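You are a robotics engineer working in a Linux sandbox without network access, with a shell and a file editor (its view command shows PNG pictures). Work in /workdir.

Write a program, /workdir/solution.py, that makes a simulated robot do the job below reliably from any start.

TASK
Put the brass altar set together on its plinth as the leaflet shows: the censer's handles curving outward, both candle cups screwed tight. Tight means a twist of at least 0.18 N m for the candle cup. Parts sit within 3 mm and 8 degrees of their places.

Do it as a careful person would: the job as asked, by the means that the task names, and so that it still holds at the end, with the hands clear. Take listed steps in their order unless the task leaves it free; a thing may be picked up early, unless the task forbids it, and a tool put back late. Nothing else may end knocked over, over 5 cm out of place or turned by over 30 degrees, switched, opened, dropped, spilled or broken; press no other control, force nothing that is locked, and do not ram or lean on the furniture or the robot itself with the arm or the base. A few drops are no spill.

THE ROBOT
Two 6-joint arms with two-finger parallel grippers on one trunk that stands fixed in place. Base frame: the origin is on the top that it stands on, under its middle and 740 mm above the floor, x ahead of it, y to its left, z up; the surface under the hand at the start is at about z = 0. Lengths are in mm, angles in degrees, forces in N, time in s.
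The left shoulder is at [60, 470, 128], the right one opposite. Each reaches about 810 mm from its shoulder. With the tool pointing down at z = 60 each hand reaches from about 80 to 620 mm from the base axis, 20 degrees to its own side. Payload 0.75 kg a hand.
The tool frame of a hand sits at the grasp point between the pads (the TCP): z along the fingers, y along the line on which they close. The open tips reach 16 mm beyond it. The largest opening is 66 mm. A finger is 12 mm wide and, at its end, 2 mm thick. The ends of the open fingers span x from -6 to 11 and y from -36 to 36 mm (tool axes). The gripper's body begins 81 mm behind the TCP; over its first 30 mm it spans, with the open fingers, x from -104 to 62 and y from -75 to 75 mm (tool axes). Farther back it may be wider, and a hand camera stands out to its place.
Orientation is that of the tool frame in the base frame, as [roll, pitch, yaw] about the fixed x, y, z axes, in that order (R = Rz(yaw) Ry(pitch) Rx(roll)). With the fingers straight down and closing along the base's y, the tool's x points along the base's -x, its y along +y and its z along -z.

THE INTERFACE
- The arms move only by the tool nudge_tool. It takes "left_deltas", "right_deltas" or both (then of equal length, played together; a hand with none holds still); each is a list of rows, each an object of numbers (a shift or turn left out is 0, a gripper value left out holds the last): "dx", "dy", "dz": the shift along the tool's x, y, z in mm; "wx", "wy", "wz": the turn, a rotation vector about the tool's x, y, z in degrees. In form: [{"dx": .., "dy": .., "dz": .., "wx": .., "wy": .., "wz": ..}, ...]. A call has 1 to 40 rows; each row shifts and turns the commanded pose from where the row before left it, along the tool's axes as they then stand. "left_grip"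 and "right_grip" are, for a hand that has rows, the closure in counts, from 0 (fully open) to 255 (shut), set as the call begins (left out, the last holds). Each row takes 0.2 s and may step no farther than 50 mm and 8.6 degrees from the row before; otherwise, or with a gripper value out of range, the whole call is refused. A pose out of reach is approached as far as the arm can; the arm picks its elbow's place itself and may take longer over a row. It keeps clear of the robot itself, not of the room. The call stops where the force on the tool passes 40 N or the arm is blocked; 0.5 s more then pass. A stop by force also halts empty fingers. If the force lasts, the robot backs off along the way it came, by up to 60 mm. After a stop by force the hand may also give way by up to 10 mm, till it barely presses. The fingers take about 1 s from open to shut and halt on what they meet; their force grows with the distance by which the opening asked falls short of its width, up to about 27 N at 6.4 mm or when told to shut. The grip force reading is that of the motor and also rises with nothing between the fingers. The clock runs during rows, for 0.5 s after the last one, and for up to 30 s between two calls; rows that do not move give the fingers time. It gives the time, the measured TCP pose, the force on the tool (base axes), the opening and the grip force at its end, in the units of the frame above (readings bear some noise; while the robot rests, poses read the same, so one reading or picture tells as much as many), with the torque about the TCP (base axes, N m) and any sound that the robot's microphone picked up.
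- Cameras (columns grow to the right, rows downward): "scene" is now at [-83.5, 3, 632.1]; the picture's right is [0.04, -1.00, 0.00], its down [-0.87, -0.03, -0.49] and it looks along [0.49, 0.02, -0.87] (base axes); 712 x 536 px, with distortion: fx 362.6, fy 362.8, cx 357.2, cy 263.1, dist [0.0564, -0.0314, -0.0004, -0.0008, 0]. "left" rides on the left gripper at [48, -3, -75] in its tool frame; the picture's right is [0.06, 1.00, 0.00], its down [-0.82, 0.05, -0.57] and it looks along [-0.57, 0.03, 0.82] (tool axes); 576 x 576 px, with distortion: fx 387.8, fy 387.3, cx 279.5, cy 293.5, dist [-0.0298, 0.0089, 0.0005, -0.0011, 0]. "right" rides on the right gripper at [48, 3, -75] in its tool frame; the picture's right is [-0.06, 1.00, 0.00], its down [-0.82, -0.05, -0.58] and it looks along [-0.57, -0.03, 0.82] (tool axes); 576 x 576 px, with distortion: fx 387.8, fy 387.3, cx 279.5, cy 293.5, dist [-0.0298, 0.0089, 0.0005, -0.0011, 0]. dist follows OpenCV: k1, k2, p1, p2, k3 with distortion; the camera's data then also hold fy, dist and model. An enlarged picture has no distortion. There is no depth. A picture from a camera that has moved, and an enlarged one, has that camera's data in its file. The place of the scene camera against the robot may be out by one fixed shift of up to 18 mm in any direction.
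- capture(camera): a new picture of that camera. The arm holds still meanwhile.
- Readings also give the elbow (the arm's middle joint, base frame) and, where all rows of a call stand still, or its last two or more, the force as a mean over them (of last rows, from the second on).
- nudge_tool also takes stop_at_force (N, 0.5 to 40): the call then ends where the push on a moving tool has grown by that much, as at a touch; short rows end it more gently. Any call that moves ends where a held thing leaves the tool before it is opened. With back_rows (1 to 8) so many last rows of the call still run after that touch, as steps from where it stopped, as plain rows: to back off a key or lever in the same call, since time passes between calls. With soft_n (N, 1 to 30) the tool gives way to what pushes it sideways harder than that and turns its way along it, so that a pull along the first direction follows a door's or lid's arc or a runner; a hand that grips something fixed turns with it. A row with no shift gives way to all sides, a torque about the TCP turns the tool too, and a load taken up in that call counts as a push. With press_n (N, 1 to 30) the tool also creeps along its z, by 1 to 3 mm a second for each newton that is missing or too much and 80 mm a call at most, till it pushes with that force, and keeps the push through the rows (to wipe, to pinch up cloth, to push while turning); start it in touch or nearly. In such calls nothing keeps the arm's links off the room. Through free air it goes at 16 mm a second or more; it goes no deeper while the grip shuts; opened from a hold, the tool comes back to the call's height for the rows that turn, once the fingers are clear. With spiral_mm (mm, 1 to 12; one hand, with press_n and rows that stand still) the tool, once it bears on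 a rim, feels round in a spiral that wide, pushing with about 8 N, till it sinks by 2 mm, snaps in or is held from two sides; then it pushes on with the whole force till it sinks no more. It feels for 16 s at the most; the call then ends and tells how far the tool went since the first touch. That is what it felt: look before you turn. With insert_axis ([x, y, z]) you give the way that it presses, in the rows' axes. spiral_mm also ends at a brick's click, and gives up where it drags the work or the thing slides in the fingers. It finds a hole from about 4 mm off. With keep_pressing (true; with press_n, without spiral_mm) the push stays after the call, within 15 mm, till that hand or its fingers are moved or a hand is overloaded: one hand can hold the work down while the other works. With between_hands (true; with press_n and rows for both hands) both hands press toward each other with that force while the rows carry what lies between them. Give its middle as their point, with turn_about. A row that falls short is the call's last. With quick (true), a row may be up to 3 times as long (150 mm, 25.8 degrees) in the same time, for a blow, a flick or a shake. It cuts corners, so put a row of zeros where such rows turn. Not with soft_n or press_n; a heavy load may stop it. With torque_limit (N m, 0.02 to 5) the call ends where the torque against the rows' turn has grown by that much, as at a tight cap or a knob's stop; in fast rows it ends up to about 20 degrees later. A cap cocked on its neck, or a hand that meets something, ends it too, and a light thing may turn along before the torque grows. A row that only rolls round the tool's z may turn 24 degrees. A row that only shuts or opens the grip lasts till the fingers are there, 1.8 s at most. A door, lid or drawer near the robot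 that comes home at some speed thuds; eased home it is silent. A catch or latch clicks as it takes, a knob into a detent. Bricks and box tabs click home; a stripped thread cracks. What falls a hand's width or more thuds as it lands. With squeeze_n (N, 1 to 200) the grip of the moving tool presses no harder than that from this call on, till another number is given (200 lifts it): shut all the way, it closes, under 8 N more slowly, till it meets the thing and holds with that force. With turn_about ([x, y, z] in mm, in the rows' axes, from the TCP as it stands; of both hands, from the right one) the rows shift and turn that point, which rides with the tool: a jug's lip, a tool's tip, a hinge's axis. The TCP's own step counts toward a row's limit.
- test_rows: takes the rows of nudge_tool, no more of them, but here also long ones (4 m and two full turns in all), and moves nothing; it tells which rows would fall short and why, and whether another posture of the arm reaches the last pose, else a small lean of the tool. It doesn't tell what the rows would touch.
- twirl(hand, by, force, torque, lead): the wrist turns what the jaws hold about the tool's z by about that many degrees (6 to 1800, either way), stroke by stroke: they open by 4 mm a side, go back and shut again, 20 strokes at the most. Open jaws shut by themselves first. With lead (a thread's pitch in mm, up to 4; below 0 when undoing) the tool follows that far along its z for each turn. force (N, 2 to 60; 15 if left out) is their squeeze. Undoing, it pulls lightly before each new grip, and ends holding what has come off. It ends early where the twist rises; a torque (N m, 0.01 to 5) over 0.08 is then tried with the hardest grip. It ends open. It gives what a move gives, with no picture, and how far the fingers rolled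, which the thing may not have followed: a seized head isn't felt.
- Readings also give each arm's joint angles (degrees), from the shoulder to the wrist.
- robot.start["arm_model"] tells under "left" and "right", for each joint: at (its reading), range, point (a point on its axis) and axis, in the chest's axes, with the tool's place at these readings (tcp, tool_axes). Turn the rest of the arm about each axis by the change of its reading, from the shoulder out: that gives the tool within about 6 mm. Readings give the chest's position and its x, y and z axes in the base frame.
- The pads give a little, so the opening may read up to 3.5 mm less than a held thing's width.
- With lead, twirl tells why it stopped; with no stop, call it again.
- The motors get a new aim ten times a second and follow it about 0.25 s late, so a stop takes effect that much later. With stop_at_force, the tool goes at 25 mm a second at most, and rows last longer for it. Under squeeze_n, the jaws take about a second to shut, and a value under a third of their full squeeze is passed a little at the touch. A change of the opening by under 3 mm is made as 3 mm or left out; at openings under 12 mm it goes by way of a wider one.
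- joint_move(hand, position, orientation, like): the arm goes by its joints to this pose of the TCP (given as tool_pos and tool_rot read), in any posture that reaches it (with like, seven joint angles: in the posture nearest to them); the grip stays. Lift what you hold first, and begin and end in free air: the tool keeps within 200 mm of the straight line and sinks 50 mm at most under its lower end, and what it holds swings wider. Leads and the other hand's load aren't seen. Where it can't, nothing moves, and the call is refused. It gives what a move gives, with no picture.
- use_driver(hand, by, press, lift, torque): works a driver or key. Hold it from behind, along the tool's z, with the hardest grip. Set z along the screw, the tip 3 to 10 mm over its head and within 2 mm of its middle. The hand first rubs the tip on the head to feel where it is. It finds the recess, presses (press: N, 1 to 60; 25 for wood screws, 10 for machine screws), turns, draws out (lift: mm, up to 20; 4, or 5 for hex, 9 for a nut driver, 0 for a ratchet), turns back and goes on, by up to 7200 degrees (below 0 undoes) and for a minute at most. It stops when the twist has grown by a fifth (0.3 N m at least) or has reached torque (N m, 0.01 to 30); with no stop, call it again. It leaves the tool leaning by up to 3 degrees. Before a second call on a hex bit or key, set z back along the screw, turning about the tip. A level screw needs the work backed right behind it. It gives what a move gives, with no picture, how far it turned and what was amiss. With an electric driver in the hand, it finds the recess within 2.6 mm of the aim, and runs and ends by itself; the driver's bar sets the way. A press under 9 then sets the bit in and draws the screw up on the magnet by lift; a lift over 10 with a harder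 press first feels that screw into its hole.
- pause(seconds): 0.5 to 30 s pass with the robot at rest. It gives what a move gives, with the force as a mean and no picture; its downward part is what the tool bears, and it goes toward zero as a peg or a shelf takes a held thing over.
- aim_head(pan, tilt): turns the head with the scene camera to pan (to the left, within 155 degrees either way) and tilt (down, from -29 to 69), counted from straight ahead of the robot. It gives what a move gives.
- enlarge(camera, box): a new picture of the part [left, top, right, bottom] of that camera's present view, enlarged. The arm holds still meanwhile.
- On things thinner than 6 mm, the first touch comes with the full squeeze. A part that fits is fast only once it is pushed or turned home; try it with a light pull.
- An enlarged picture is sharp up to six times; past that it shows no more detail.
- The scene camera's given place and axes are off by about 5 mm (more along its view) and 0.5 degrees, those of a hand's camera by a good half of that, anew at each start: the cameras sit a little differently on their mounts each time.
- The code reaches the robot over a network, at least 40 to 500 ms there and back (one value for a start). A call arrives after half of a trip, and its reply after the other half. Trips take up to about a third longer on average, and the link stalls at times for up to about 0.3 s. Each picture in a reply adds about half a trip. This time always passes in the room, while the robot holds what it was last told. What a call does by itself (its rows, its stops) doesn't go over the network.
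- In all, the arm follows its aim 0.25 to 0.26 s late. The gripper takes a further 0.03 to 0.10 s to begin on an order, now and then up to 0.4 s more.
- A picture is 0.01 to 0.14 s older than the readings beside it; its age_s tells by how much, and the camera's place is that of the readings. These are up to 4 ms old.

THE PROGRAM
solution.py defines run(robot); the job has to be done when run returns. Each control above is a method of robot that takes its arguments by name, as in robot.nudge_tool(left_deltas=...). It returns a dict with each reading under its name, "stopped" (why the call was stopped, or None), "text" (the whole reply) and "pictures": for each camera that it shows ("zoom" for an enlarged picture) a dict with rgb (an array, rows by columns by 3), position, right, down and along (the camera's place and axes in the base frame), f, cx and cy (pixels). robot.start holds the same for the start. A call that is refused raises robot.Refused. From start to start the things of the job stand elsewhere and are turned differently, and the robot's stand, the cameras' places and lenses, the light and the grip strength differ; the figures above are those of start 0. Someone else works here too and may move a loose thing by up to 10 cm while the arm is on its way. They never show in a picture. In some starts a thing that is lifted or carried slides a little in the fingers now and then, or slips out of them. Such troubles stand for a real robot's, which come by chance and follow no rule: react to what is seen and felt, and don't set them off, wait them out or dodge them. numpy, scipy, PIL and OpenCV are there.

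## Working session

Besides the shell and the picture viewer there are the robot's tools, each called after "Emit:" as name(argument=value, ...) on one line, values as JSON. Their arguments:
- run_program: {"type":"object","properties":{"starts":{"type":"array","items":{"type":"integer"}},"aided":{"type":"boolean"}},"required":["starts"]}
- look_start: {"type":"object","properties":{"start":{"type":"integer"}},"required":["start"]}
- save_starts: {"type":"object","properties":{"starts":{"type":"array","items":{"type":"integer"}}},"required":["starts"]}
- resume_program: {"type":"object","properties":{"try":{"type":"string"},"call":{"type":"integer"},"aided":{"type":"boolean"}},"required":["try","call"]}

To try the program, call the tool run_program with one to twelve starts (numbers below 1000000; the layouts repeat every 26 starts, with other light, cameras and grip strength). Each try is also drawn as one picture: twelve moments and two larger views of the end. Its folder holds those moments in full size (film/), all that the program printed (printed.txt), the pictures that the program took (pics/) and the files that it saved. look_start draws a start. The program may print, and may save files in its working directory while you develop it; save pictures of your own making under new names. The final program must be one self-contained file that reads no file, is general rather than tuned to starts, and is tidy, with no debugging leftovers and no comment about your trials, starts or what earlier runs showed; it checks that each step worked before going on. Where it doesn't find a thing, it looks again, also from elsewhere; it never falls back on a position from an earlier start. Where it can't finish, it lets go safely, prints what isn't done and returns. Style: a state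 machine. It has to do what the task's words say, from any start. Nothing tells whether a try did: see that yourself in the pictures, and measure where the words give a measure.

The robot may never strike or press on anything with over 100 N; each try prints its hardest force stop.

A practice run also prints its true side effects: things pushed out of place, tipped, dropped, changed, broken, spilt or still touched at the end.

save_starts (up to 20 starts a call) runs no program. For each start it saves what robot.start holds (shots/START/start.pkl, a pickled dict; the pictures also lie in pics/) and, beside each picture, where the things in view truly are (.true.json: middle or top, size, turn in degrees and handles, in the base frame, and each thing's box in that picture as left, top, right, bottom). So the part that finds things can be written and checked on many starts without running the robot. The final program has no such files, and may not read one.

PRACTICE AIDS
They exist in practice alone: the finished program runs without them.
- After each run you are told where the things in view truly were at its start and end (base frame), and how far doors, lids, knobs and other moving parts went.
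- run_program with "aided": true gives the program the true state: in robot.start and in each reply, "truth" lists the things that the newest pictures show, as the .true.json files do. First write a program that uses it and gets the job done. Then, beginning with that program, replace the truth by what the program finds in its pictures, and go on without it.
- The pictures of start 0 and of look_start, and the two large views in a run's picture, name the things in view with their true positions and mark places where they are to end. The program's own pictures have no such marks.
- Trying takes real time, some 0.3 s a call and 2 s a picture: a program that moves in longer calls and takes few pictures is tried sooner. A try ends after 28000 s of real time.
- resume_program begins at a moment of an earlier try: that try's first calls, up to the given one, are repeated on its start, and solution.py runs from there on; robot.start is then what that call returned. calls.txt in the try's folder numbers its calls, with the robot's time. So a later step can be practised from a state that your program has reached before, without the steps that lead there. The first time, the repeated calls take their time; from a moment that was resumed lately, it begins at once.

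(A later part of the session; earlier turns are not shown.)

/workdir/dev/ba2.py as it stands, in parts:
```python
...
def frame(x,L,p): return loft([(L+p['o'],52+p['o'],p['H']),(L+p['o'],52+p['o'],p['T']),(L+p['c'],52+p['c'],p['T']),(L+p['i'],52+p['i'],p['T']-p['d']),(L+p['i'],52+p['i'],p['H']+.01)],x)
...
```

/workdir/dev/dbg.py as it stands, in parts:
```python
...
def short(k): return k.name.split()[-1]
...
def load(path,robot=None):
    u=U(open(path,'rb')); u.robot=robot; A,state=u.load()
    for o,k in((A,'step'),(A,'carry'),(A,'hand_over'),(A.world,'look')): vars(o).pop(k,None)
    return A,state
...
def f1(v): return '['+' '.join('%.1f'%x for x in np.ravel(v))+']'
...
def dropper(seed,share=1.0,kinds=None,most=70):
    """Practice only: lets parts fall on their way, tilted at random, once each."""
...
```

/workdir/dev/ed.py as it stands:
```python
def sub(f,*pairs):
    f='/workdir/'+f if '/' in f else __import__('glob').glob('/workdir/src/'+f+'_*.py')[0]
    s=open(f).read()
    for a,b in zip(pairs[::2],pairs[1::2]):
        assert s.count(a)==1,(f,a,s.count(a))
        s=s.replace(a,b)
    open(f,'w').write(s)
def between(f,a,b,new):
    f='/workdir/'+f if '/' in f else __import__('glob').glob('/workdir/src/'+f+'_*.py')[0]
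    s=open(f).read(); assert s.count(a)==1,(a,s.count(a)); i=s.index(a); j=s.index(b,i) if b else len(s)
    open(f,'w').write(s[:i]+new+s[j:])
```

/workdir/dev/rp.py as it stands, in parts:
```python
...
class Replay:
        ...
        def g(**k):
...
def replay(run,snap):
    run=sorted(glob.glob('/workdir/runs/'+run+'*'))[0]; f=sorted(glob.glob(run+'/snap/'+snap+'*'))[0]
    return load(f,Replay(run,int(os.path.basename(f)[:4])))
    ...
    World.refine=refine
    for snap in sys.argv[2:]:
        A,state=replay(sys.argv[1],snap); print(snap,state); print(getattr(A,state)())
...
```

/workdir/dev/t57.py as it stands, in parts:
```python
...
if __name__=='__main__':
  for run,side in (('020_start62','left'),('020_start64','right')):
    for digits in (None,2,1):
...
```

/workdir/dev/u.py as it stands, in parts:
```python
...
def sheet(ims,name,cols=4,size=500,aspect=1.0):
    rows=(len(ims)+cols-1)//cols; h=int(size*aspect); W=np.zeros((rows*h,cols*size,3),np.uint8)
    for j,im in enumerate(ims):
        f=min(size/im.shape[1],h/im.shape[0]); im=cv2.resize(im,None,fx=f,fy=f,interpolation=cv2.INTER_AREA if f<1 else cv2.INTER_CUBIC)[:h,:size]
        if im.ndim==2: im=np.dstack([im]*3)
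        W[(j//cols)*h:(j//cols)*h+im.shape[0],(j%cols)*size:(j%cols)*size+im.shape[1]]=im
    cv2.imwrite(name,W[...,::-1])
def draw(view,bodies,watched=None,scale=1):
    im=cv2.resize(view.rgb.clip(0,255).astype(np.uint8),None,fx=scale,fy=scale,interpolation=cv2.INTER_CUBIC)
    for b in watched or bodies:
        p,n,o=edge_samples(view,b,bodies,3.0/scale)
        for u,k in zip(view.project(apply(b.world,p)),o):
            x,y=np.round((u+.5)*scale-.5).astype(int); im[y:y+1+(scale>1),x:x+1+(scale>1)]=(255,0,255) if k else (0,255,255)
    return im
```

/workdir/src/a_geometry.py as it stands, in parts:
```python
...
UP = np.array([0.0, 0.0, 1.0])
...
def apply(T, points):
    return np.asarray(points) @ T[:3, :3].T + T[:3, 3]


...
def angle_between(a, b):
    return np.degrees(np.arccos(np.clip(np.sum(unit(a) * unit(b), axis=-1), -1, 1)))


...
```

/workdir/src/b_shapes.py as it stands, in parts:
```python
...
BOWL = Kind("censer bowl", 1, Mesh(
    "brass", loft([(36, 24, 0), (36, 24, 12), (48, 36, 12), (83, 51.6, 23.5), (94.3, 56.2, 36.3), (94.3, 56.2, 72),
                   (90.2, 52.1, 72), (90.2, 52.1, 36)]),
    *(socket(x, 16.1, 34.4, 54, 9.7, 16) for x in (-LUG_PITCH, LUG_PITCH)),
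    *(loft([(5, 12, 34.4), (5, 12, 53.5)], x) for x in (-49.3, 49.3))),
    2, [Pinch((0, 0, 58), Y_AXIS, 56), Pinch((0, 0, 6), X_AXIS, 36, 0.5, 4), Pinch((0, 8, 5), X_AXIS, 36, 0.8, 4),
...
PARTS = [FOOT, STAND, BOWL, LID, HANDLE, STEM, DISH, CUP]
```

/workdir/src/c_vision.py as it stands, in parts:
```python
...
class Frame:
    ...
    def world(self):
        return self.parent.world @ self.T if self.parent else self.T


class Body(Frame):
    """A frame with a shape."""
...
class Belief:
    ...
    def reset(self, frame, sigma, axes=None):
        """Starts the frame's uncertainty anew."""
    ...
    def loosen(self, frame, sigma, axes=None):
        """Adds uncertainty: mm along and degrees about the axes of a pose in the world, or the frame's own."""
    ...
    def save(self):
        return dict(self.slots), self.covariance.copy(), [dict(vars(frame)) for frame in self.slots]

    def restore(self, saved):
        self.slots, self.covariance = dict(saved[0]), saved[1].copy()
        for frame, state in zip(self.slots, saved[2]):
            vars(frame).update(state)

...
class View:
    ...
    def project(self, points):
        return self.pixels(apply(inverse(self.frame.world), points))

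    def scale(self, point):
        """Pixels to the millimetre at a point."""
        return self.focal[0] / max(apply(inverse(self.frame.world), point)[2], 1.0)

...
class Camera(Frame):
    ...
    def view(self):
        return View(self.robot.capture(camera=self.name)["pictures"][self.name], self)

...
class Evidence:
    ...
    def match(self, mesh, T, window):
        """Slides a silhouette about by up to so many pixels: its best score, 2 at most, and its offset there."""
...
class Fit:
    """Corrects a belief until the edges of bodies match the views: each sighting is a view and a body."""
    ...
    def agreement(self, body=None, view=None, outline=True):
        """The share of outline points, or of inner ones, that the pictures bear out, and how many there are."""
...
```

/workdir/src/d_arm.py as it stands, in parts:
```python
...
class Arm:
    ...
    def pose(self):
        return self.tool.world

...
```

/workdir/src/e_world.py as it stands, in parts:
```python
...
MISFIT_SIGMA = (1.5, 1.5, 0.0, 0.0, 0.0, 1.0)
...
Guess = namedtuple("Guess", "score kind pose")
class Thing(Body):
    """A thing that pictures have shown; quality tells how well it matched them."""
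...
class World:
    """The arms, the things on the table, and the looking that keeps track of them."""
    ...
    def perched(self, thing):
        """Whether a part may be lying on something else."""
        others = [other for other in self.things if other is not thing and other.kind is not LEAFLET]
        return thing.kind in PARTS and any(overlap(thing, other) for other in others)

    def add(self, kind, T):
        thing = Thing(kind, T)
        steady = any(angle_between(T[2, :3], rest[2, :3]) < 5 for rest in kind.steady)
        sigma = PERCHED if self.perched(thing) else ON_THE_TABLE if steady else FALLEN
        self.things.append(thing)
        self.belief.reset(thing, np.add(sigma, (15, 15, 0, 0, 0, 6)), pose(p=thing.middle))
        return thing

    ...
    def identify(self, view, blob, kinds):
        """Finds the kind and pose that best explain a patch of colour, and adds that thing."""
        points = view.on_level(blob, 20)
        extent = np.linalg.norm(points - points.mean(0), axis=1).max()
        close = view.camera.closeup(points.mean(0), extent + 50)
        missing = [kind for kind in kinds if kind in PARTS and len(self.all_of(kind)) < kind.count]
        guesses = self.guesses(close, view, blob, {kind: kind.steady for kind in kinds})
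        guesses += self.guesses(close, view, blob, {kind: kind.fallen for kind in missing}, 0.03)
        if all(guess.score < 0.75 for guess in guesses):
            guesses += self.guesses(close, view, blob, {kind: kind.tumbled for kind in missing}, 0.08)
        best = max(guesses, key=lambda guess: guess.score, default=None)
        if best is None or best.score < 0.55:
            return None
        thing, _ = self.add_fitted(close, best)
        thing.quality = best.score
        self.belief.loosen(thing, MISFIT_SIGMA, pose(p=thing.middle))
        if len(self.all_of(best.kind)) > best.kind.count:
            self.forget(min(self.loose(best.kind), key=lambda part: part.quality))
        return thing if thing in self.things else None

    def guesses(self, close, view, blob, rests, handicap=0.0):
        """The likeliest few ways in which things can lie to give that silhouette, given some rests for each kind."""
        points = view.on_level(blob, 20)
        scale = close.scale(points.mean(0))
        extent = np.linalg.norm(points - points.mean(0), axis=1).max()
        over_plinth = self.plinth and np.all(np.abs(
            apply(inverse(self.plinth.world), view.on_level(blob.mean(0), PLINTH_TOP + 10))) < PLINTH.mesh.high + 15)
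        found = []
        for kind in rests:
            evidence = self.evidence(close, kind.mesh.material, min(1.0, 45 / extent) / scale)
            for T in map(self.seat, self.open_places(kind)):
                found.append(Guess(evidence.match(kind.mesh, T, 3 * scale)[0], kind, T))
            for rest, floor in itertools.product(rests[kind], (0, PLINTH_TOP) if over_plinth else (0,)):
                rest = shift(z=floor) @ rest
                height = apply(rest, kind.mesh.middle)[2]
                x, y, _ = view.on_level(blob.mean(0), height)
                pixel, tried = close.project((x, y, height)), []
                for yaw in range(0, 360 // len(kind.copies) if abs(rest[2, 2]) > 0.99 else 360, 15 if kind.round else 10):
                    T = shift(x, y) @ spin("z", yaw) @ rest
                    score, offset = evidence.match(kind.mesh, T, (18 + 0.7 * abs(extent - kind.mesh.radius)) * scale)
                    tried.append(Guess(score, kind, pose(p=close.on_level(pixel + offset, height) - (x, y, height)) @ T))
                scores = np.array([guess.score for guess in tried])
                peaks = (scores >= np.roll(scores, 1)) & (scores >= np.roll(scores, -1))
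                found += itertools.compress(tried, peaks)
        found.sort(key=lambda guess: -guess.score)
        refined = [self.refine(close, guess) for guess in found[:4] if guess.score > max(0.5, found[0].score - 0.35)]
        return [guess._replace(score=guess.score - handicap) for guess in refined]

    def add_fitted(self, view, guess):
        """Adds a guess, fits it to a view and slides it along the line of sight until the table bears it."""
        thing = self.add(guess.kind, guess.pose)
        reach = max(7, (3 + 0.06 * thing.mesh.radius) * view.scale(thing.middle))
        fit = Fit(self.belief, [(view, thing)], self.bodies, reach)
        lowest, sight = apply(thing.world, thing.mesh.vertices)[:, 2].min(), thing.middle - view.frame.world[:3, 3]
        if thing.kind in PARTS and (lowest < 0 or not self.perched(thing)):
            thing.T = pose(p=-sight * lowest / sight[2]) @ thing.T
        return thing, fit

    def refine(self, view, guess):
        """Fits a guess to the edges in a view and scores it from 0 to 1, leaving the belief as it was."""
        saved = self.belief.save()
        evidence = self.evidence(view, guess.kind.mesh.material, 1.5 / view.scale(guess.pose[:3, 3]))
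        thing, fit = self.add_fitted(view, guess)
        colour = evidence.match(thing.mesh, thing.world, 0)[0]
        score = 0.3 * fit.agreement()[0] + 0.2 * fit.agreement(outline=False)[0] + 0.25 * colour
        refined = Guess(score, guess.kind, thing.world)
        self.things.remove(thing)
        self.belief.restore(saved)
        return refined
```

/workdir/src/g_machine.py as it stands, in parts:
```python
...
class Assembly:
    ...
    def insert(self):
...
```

```bash
cd /workdir/dev && ls ../runs/023_start15/snap | grep "^02[01]" | tr '\n' ' '; python rp.py 023_start15 0206_survey 0214_survey 2>&1 | cut -c1-100; python - <<'EOF'
import pickle
L=pickle.load(open('/workdir/runs/023_start15/log.pkl','rb'))
for i in (211,212): print(L[i][0], len(L[i][1].get('left_deltas',[])), L[i][2]['text'][:500].replace('\n',' | '))
EOF
```

```text
0202_choose.pkl 0202_reach.pkl 0206_survey.pkl 0211_choose.pkl 0211_reach.pkl 0213_recover.pkl 0213_survey.pkl 0219_choose.pkl 0219_reach.pkl 0206_survey survey
      guess bowl 1.56 -> 0.59 [129.8 -22.5 36.1] tilt 0
      guess lid 1.23 -> 0.35 [151.7 -27.1 30.2] tilt 0
      guess bowl 1.44 -> 0.50 [143.2 -22.2 37.2] tilt 179
      guess bowl 1.39 -> 0.49 [130.7 -19.5 30.7] tilt 60
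      guess bowl 1.39 -> 0.46 [138.6 -29.5 31.9] tilt 54
      guess bowl 1.38 -> 0.50 [132.3 -17.9 29.5] tilt 81
      guess bowl 1.61 -> 0.57 [134.4 -28.2 38.4] tilt 14
      guess bowl 1.59 -> 0.64 [141.4 -16.1 56.1] tilt 59
      guess bowl 1.58 -> 0.49 [129.8 -25.1 58.7] tilt 150
      guess bowl 1.58 -> 0.64 [134.1 -24.7 39.2] tilt 12
   found bowl q0.59 [129.5 -22.5 36.1] tilt 0
<bound method Assembly.choose of <g_machine.Assembly object at 0x7f466ac756a0>>
Traceback (most recent call last):
  File "/workdir/dev/rp.py", line 30, in <module>
    A,state=replay(sys.argv[1],snap); print(snap,state); print(getattr(A,state)())
            ~~~~~~^^^^^^^^^^^^^^^^^^
  File "/workdir/dev/rp.py", line 21, in replay
    run=sorted(glob.glob('/workdir/runs/'+run+'*'))[0]; f=sorted(glob.glob(run+'/snap/'+snap+'*'))[0
                                                          ~~~~~~~~~~~~~~~~~~~~~~~~~~~~~~~~~~~~~~~~^^
IndexError: list index out of range
nudge_tool 40 clock: 394.0 | left_tool_pos: [84.5, -13.7, 264.8] | left_tool_rot: [157.7, -17.9, 51.5] | left_force: [-0.9, -2.2, 6.1] | left_torque: [0.23, -0.09, 0.1] | left_opening: 65.6 | left_grasp_force: 0.1 | left_joint angles: [98.3, 28.7, 0.0, 46.2, -29.4, 106.4, -41.9] | left_elbow: [32.1, 276.0, 363.1] | right_tool_pos: [299.2, -469.0, 281.2] | right_tool_rot: [-178.9, 12.0, -105.3] | right_force: [1.0, -0.3, 0.2] | right_torque: [-0.04, 0.02, 0.01] | right_opening: 0.0 | right_grasp_force: 22.1 | right_joint angles: [-9.5, -24
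nudge_tool 12 clock: 396.3 | left_tool_pos: [85.2, -29.5, 166.1] | left_tool_rot: [157.6, -18.0, 51.9] | left_force: [-1.1, -2.6, 5.6] | left_torque: [0.25, -0.16, 0.07] | left_opening: 65.6 | left_grasp_force: 0.1 | left_joint angles: [98.0, 30.3, 0.0, 62.6, -28.2, 90.7, -33.2] | left_elbow: [31.9, 268.9, 357.0] | left hand out of reach, approached as far as the arm can: row 7 (row 7: the arm would meet the robot's body; short by 10.0 mm and 0.0 degrees) | right_tool_pos: [299.2, -469.0, 281.2] | right_tool_rot: [-178.9, 12.0, -1
```

View /tmp/x.png

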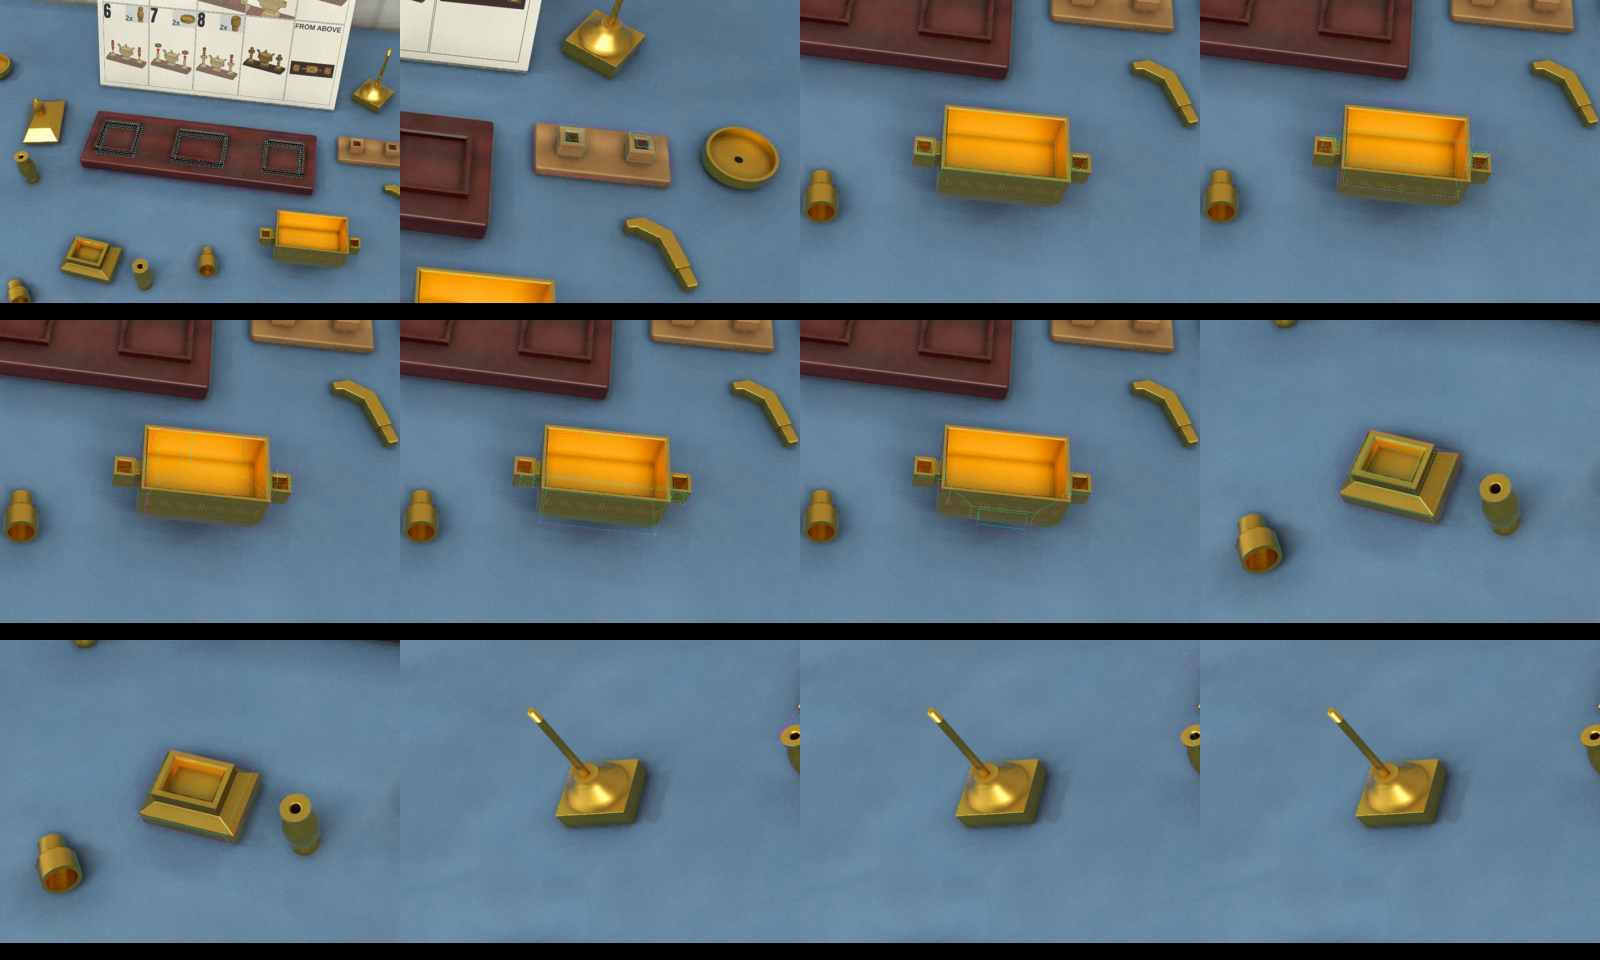

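```bash
cd /workdir/dev && python rp.py 023_start15 0206_survey >/dev/null 2>&1; cp /tmp/x.png /tmp/x2.png
```

```text
(no output)
```

View /tmp/x2.png

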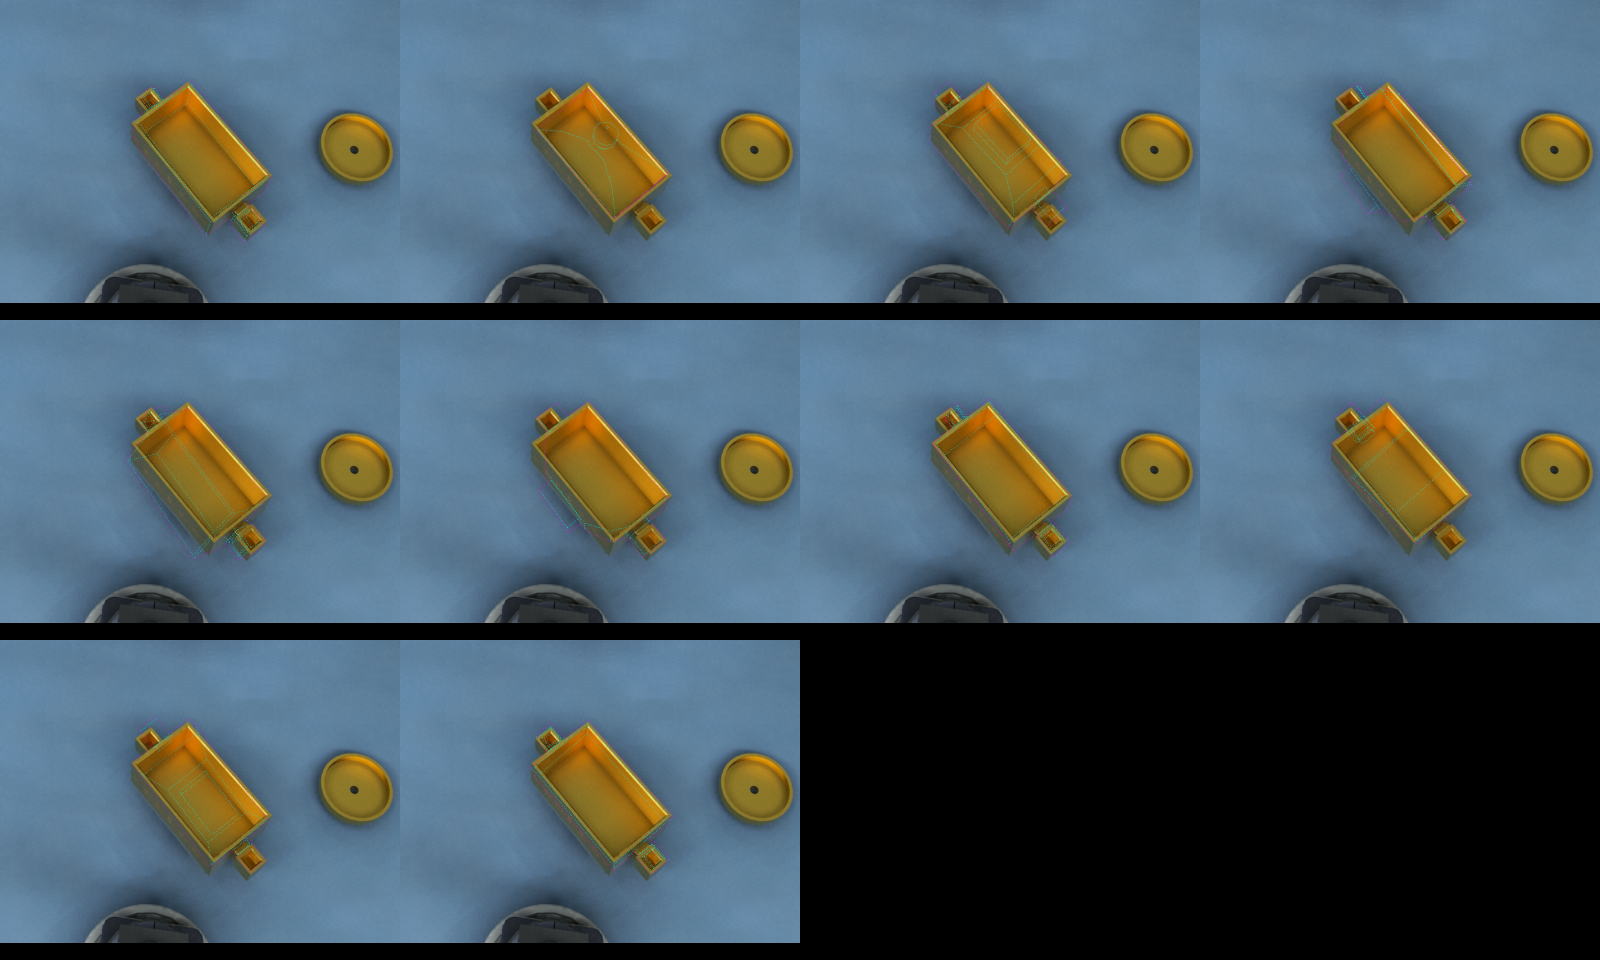

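```bash
cd /workdir/dev && cat > t75.py <<'EOF'
from rp import *
ims=[]; _r=World.refine
def refine(s,view,g):
    o=_r(s,view,g)
    if o.kind is BOWL and o.pose[2,2]>.999 and len(ims)%2==0 and not done:
        done.append(1); b=Body(o.kind.mesh,o.pose); c=view.project(b.middle).astype(int); r=int(view.scale(b.middle)*72); S=3
        print(o.score,view.focal,view.size,f1(view.frame.world[:3,3]),f1(s.head.T[:3,3]),view.scale(b.middle))
        ims.append(draw(view,s.bodies+[b],[b],S)[max(0,c[1]-r)*S:(c[1]+r)*S,max(0,c[0]-r)*S:(c[0]+r)*S])
        for dz in (-15,-10,-5,0,5):
            saved=s.belief.save(); t=Thing(BOWL,o.pose); d=b.middle-view.frame.world[:3,3]; t.T=pose(p=d*dz/d[2])@t.T; s.things.append(t); s.belief.reset(t,(3,3,.01,.1,.1,2))
            f=Fit(s.belief,[(view,t)],s.bodies,7); print('  dz',dz,'%.2f %.2f'%(f.agreement()[0],f.agreement(outline=False)[0]))
            if dz==-10: ims.append(draw(view,s.bodies,[t],S)[max(0,c[1]-r)*S:(c[1]+r)*S,max(0,c[0]-r)*S:(c[0]+r)*S])
            s.things.remove(t); s.belief.restore(saved)
    return o
World.refine=refine
import io,contextlib
for run,snap in (('023_start15','0206'),('020_start64','0012')):
    done=[]; A,state=replay(run,snap); World.identify=_ident if False else World.identify
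    b=io.StringIO()
    with contextlib.redirect_stdout(b): getattr(A,state)()
    print(''.join(l for l in b.getvalue().splitlines(True) if 'found' not in l))
sheet(ims,'/tmp/x.png',2,800,1)
EOF
python t75.py
```

```text
0.5949475942865314 [1388.4 1388.4] [712 539] [-83.0 11.8 626.1] [-80.5 11.1 635.6] 2.2743751139133224
  dz -15 0.35 0.55
  dz -10 0.81 0.57
  dz -5 0.81 0.66
  dz 0 0.89 0.81
  dz 5 0.63 0.77

0.7303768529521444 [1224.8 1224.8] [712 539] [-77.7 12.5 614.6] [-80.6 11.3 635.5] 1.8259856207002436
  dz -15 0.65 0.71
  dz -10 0.93 0.78
  dz -5 0.93 0.89
  dz 0 0.95 0.86
  dz 5 0.93 0.84
```

View /tmp/x.png

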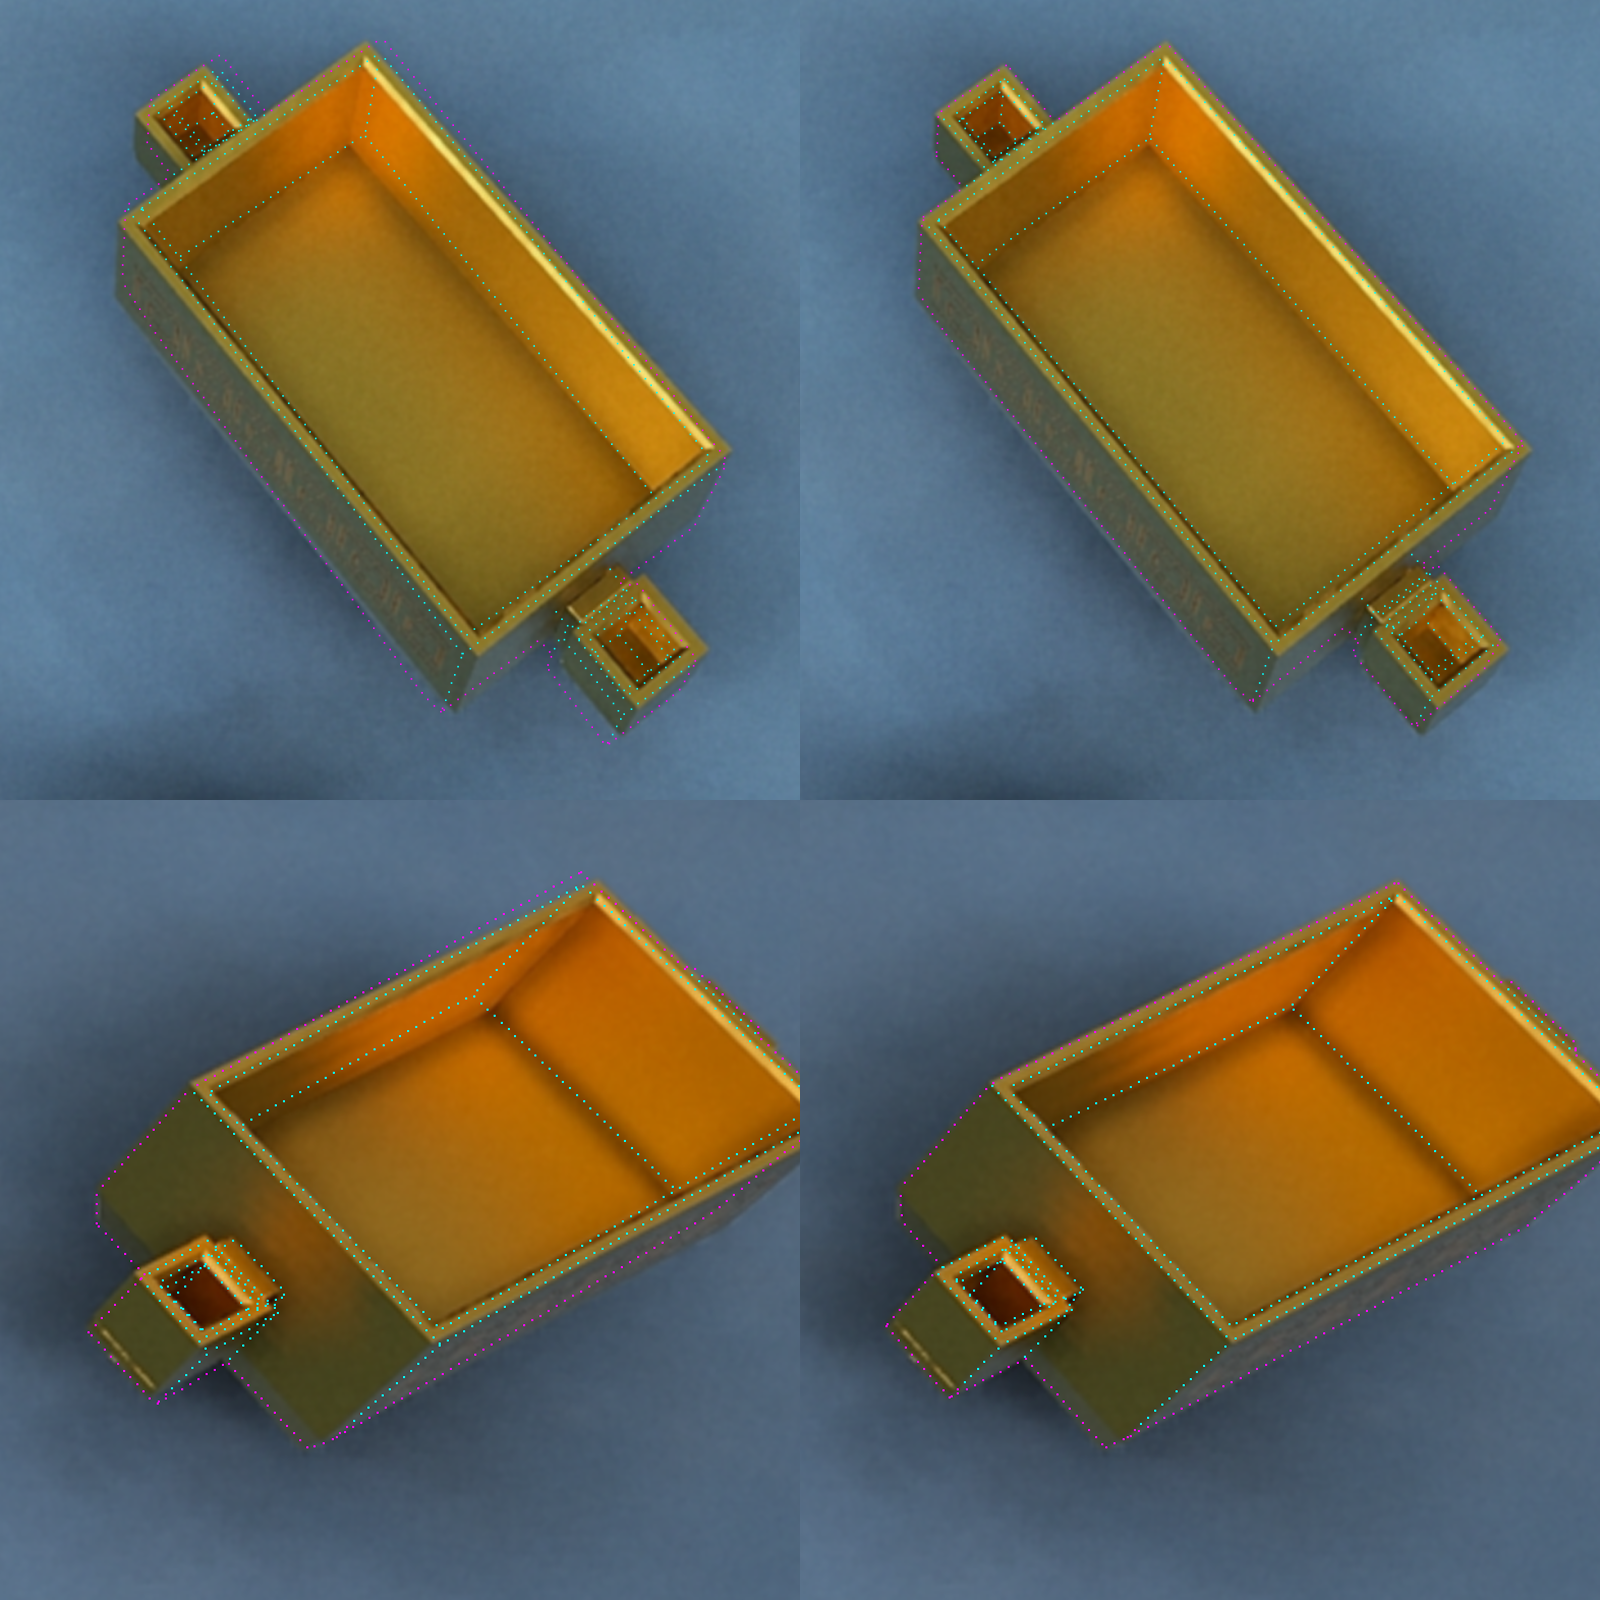

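```bash
cd /workdir/dev && cat > /tmp/e.py <<'EOF'
import sys; sys.path.insert(0,'/workdir/dev')
from ed import *
sub('e','''    def add_fitted(self, view, guess):''','''    def add_fitted(self, view, guess, reach=7):''',
'''        reach = max(7, (3 + 0.06 * thing.mesh.radius) * view.scale(thing.middle))
''','')
between('e','    def refine(self, view, guess):',None,'''    def refine(self, view, guess):
        """Fits a guess to a view, roughly and then finely, and scores it from 0 to 1; the belief stays as it was."""
        saved, mesh, scale = self.belief.save(), guess.kind.mesh, view.scale(guess.pose[:3, 3])
        evidence = self.evidence(view, mesh.material, 1.5 / scale)
        for reach in (max(7, (3 + 0.06 * mesh.radius) * scale), 7):
            thing, fit = self.add_fitted(view, guess, reach)
            edges = 0.3 * fit.agreement()[0] + 0.2 * fit.agreement(outline=False)[0]
            guess = Guess(edges + 0.25 * evidence.match(mesh, thing.world, 0)[0], guess.kind, thing.world)
            self.things.remove(thing)
            self.belief.restore(saved)
        return guess
''')
EOF
python /tmp/e.py; python lint.py x; (python t73.py first 020 > /tmp/o1 &  python t73.py first 019 > /tmp/o2; python t73.py $(cat /tmp/args | sed 's/\*/_start/g') 023_start15:206 >> /tmp/o2; wait); cat /tmp/o1 /tmp/o2 | sed 's/_survey.pkl//;s/found//' | cut -c1-140
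```

```text
undefined set()
no attr set()
unused [] []
long []
020_start58 32s 13 pl89 bl88 bo82 di92 st94 li89 di96 fo86 fo90 ha91 st88 st88 ha89 cu91 cu94  
020_start59 30s 13 pl90 bl88 bo91 st87 di93 li88 fo88 fo88 di95 cu93 ha85 cu90 st89 ha92 st93  
020_start60 24s 13 pl87 bl86 bo94 st94 li87 fo85 di95 fo87 di96 cu94 ha84 st91 ha88 st91 cu94  
020_start61 23s 13 pl89 bl90 bo91 st86 st97 li86 di95 fo88 fo87 di96 ha90 st90 ha91 cu90 cu90  
020_start62 32s 13 pl91 bl89 bo95 st91 di93 fo89 li84 fo89 di95 cu91 ha85 st90 ha89 st93 cu93  
020_start64 22s 13 pl85 bl88 bo90 st88 li93 fo88 fo85 di96 di95 ha81 cu91 ha88 st91 cu89 st92  
020_start65 35s 13 pl90 bl89 bo88 st94 di93 di93 fo91 li80 fo88 cu91 cu90 ha87 st90 ha85 st83  
020_start66 50s 11 pl97 bl88 bo92 st94 di95 fo87 di90 ha89 cu92 ha89 st92 st88 cu94  
019_start28 27s 13 pl89 bl90 bo94 st88 li87 di96 di94 fo89 fo87 cu90 st91 st92 ha85 ha90 cu93  
019_start30 25s 13 pl96 bl75 bo92 st93 fo83 li86 fo86 di94 di92 ha80 st88 cu89 cu91 st92 ha92 ODD handle[379.4 -157.4 16.2]t83 
019_start37 37s 13 pl89 bl79 bo94 li90 st94 di95 fo87 fo87 di95 ha69 cu94 st90 cu91 st93 ha88  
019_start42 28s 13 pl86 bl68 bo94 fo83 st94 li87 di96 di95 fo86 cu89 st88 ha85 st88 cu90 ha85  
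019_start44 29s 11 pl87 bl90 bo87 fo81 di92 st96 li82 fo89 di96 ha93 st87 cu92 st88  
019_start46 22s 13 pl97 bl76 bo88 st93 fo91 li84 fo83 di96 di95 st92 st88 cu89 cu93 ha82 ha89  
023_start15:152 0157 3s  stand q0.95 [293.7 -89.4 19.3] tilt 0
023_start15:233 0238 3s  bowl q0.85 [275.5 65.2 30.4] tilt 57
023_start15:311 0317 5s  lid q0.81 [506.9 234.6 30.3] tilt 0
023_start15:406 0411 7s  handle q0.69 [142.0 6.0 7.3] tilt 70
023_start15:749 0754 3s  stem q0.89 [254.8 303.5 12.7] tilt 94
023_start15:902 0907 4s  dish q0.86 [366.4 442.4 8.0] tilt 180
023_start17:142 0147 6s  dish q0.94 [226.3 -96.1 8.1] tilt 0 | found foot q0.90 [327.0 -161.2 54.5] tilt 0
023_start17:216 0221 4s  stand q0.83 [277.2 151.8 19.5] tilt 1 | found cup q0.93 [330.6 245.5 12.8] tilt 76
023_start17:332 0337 1s  lid q0.94 [540.1 376.8 30.5] tilt 1
023_start17:394 0399 1s  handle q0.92 [202.6 -23.6 5.9] tilt 90
023_start17:418 0423 2s  handle q0.82 [158.6 0.2 16.4] tilt 92
023_start19:67 0072 2s  foot q0.89 [248.3 -155.1 54.5] tilt 0
023_start19:237 0242 2s  bowl q0.89 [214.8 22.4 29.2] tilt 58
023_start19:312 0317 4s  lid q0.87 [368.9 269.6 44.6] tilt 20
023_start19:383 0388 2s  handle q0.91 [229.7 -197.7 5.8] tilt 90
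023_start19:407 0412 2s  handle q0.85 [238.0 -144.1 5.9] tilt 90
023_start19:619 0624 3s  stem q0.87 [274.5 -25.2 12.7] tilt 87
023_start19:758 0763 2s  dish q0.96 [309.8 -181.1 8.1] tilt 0
023_start19:831 0836 2s  cup q0.93 [440.2 541.7 12.8] tilt 76
023_start19:856 0861 2s  cup q0.86 [447.5 417.7 13.0] tilt 76
023_start21:199 0204 6s  bowl q0.82 [366.8 78.1 39.2] tilt 9
023_start21:347 0352 2s  handle q0.84 [347.7 24.3 6.1] tilt 90
023_start21:548 0553 2s  stem q0.85 [546.4 -119.5 12.8] tilt 94
023_start21:796 0801 4s  dish q0.92 [360.2 241.8 8.0] tilt 180
023_start15:206 0206 2s  bowl q0.85 [129.5 -22.6 36.1] tilt 1
```

```bash
cd /workdir/dev && cat > /tmp/e.py <<'EOF'
import sys; sys.path.insert(0,'/workdir/dev')
from ed import *
between('e','    def add_fitted(self, view, guess, reach=7):',None,'''    def add_fitted(self, view, guess):
        """Adds a guess, fits it roughly and then finely, and slides it along the line of sight until the table bears it."""
        thing = self.add(guess.kind, guess.pose)
        for reach in (max(7, (3 + 0.06 * thing.mesh.radius) * view.scale(thing.middle)), 7):
            fit = Fit(self.belief, [(view, thing)], self.bodies, reach)
            self.belief.loosen(thing, MISFIT_SIGMA, pose(p=thing.middle))
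        lowest, sight = apply(thing.world, thing.mesh.vertices)[:, 2].min(), thing.middle - view.frame.world[:3, 3]
        if thing.kind in PARTS and (lowest < 0 or not self.perched(thing)):
            thing.T = pose(p=-sight * lowest / sight[2]) @ thing.T
        return thing, fit

    def rate(self, view, guess):
        """How well a guess fits a view, from 0 to 1; the belief stays as it was."""
        saved = self.belief.save()
        evidence = self.evidence(view, guess.kind.mesh.material, 1.5 / view.scale(guess.pose[:3, 3]))
        thing, fit = self.add_fitted(view, guess)
        colour = evidence.match(thing.mesh, thing.world, 0)[0]
        score = 0.3 * fit.agreement()[0] + 0.2 * fit.agreement(outline=False)[0] + 0.25 * colour
        self.things.remove(thing)
        self.belief.restore(saved)
        return score
''')
sub('e','''        refined = [self.refine(close, guess) for guess in found[:4] if guess.score > max(0.5, found[0].score - 0.35)]
        return [guess._replace(score=guess.score - handicap) for guess in refined]
''','''        return [guess._replace(score=self.rate(close, guess) - handicap) for guess in found[:4]
                if guess.score > max(0.5, found[0].score - 0.35)]
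''','''        self.belief.loosen(thing, MISFIT_SIGMA, pose(p=thing.middle))
        if len(''','''        if len(''')
between('dev/rp.py',"    ims=[]; _r=World.refine","    for snap in sys.argv[2:]:","""    ims=[]; _r=World.rate; _a=World.add_fitted; last=[]
    def add_fitted(s,view,g):
        t,f=_a(s,view,g); last[:]=[f1(t.middle),'tilt %.0f'%angle_between(t.world[:3,2],UP),draw(view,s.bodies,[t])]; return t,f
    def rate(s,view,g):
        o=_r(s,view,g); print('      guess',short(g.kind),'%.2f -> %.2f'%(g.score,o),*last[:2]); ims.append(last[2]); return o
    World.rate=rate; World.add_fitted=add_fitted
""")
EOF
python /tmp/e.py; python lint.py x; (python t73.py first 020 > /tmp/o1 &  python t73.py first 019 > /tmp/o2; python t73.py $(cat /tmp/args | sed 's/\*/_start/g') 023_start15:206 >> /tmp/o2; wait); cat /tmp/o1 /tmp/o2 | sed 's/_survey.pkl//;s/found//' | cut -c1-140
```

```text
undefined set()
no attr set()
unused [] []
long []
020_start58 29s 13 pl97 bl87 bo82 di95 st94 li87 di96 fo86 fo89 ha90 st87 st87 ha88 cu91 cu93  
020_start59 29s 13 pl97 bl88 bo91 st87 di93 li88 fo88 fo88 di95 cu92 ha85 cu88 st89 ha92 st93  
020_start60 27s 13 pl97 bl85 bo93 st93 li88 fo85 di95 fo88 di96 cu94 ha85 st91 ha86 st91 cu94  
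020_start61 27s 13 pl96 bl89 bo90 st85 st97 li86 di95 fo87 fo87 di95 ha88 st90 ha90 cu91 cu89  
020_start62 36s 13 pl96 bl89 bo95 st90 di93 fo89 li84 fo89 di96 cu91 ha84 st89 ha89 st92 cu92  
020_start64 26s 13 pl96 bl87 bo80 st87 li93 fo88 fo85 di96 di95 ha82 cu91 ha89 st91 cu87 st93  
020_start65 29s 13 pl97 bl88 bo87 st93 di92 di93 fo91 li81 fo88 cu91 cu90 ha87 st89 ha85 st82  
020_start66 51s 11 pl97 bl88 bo91 st93 di96 fo87 di89 ha89 cu92 ha89 st91 st89 cu94  
019_start28 33s 13 pl97 bl90 bo94 st87 li84 di96 di94 fo89 fo87 cu89 st91 st93 ha88 ha89 cu92 ODD handle[510.8 9.6 7.2]t85 
019_start30 27s 13 pl96 bl75 bo91 st92 fo82 li86 fo86 di94 di93 ha84 st88 cu88 cu90 st92 ha90 ODD handle[382.8 -157.3 14.2]t91 
019_start37 32s 13 pl97 bl80 bo94 li89 st95 di95 fo87 fo88 di96 ha78 cu94 st89 cu91 st93 ha87  
019_start42 25s 13 pl96 bl89 bo94 fo83 st94 li85 di96 di94 fo86 cu90 st89 ha83 st88 cu88 ha84  
019_start44 26s 13 pl97 bl89 bo90 fo82 di91 st90 li87 fo90 di96 ha93 cu86 ha91 st87 cu93 st89  
019_start46 32s 13 pl97 bl76 bo88 st93 fo91 li87 fo83 di96 di96 st92 st88 cu90 cu93 ha82 ha88  
023_start15:152 0157 3s  stand q0.95 [293.8 -89.4 19.2] tilt 0
023_start15:233 0238 3s  bowl q0.87 [275.5 65.2 30.4] tilt 57
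023_start15:311 0317 4s  lid q0.80 [506.9 234.6 30.3] tilt 0
023_start15:406 0411 9s  handle q0.69 [142.2 6.1 7.1] tilt 70
023_start15:749 0754 2s  stem q0.89 [254.7 303.4 12.8] tilt 94
023_start15:902 0907 3s  dish q0.86 [366.4 442.4 8.0] tilt 180
023_start17:142 0147 6s  dish q0.94 [226.4 -96.0 8.1] tilt 0 | found foot q0.90 [327.0 -161.2 54.5] tilt 0
023_start17:216 0221 8s  stand q0.83 [277.2 151.8 19.5] tilt 1 | found cup q0.91 [330.5 245.5 12.8] tilt 76
023_start17:332 0337 1s  lid q0.94 [540.4 376.9 30.4] tilt 0
023_start17:394 0399 1s  handle q0.92 [202.6 -23.6 5.9] tilt 90
023_start17:418 0423 1s  handle q0.84 [158.6 0.2 16.5] tilt 92
023_start19:67 0072 1s  foot q0.89 [248.3 -155.1 54.5] tilt 0
023_start19:237 0242 1s  bowl q0.89 [214.8 22.4 29.2] tilt 58
023_start19:312 0317 2s  lid q0.86 [369.3 269.5 44.2] tilt 20
023_start19:383 0388 3s  handle q0.91 [229.7 -197.7 5.8] tilt 90
023_start19:407 0412 2s  handle q0.84 [238.0 -144.1 5.9] tilt 90
023_start19:619 0624 1s  stem q0.88 [274.5 -25.0 12.7] tilt 87
023_start19:758 0763 1s  dish q0.97 [309.8 -181.1 8.1] tilt 0
023_start19:831 0836 3s  cup q0.93 [440.2 541.6 12.9] tilt 76
023_start19:856 0861 2s  cup q0.87 [447.5 417.7 13.0] tilt 76
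023_start21:199 0204 4s  bowl q0.78 [366.8 77.9 37.9] tilt 7
023_start21:347 0352 2s  handle q0.84 [347.7 24.4 6.0] tilt 90
023_start21:548 0553 2s  stem q0.86 [546.5 -119.5 12.8] tilt 94
023_start21:796 0801 2s  dish q0.92 [360.2 241.8 8.0] tilt 180
023_start15:206 0206 7s  bowl q0.85 [129.5 -22.5 36.1] tilt 0
```

```bash
cd /workdir && cat > solution.py <<'EOF'
import sys,os; sys.path.insert(0,'/workdir/dev')
import dbg
def run(robot): dbg.run(robot,limit=12,hook=dbg.dropper(int(os.getcwd().split('start')[-1]),0.6))
EOF
```

```text
(no output)
```

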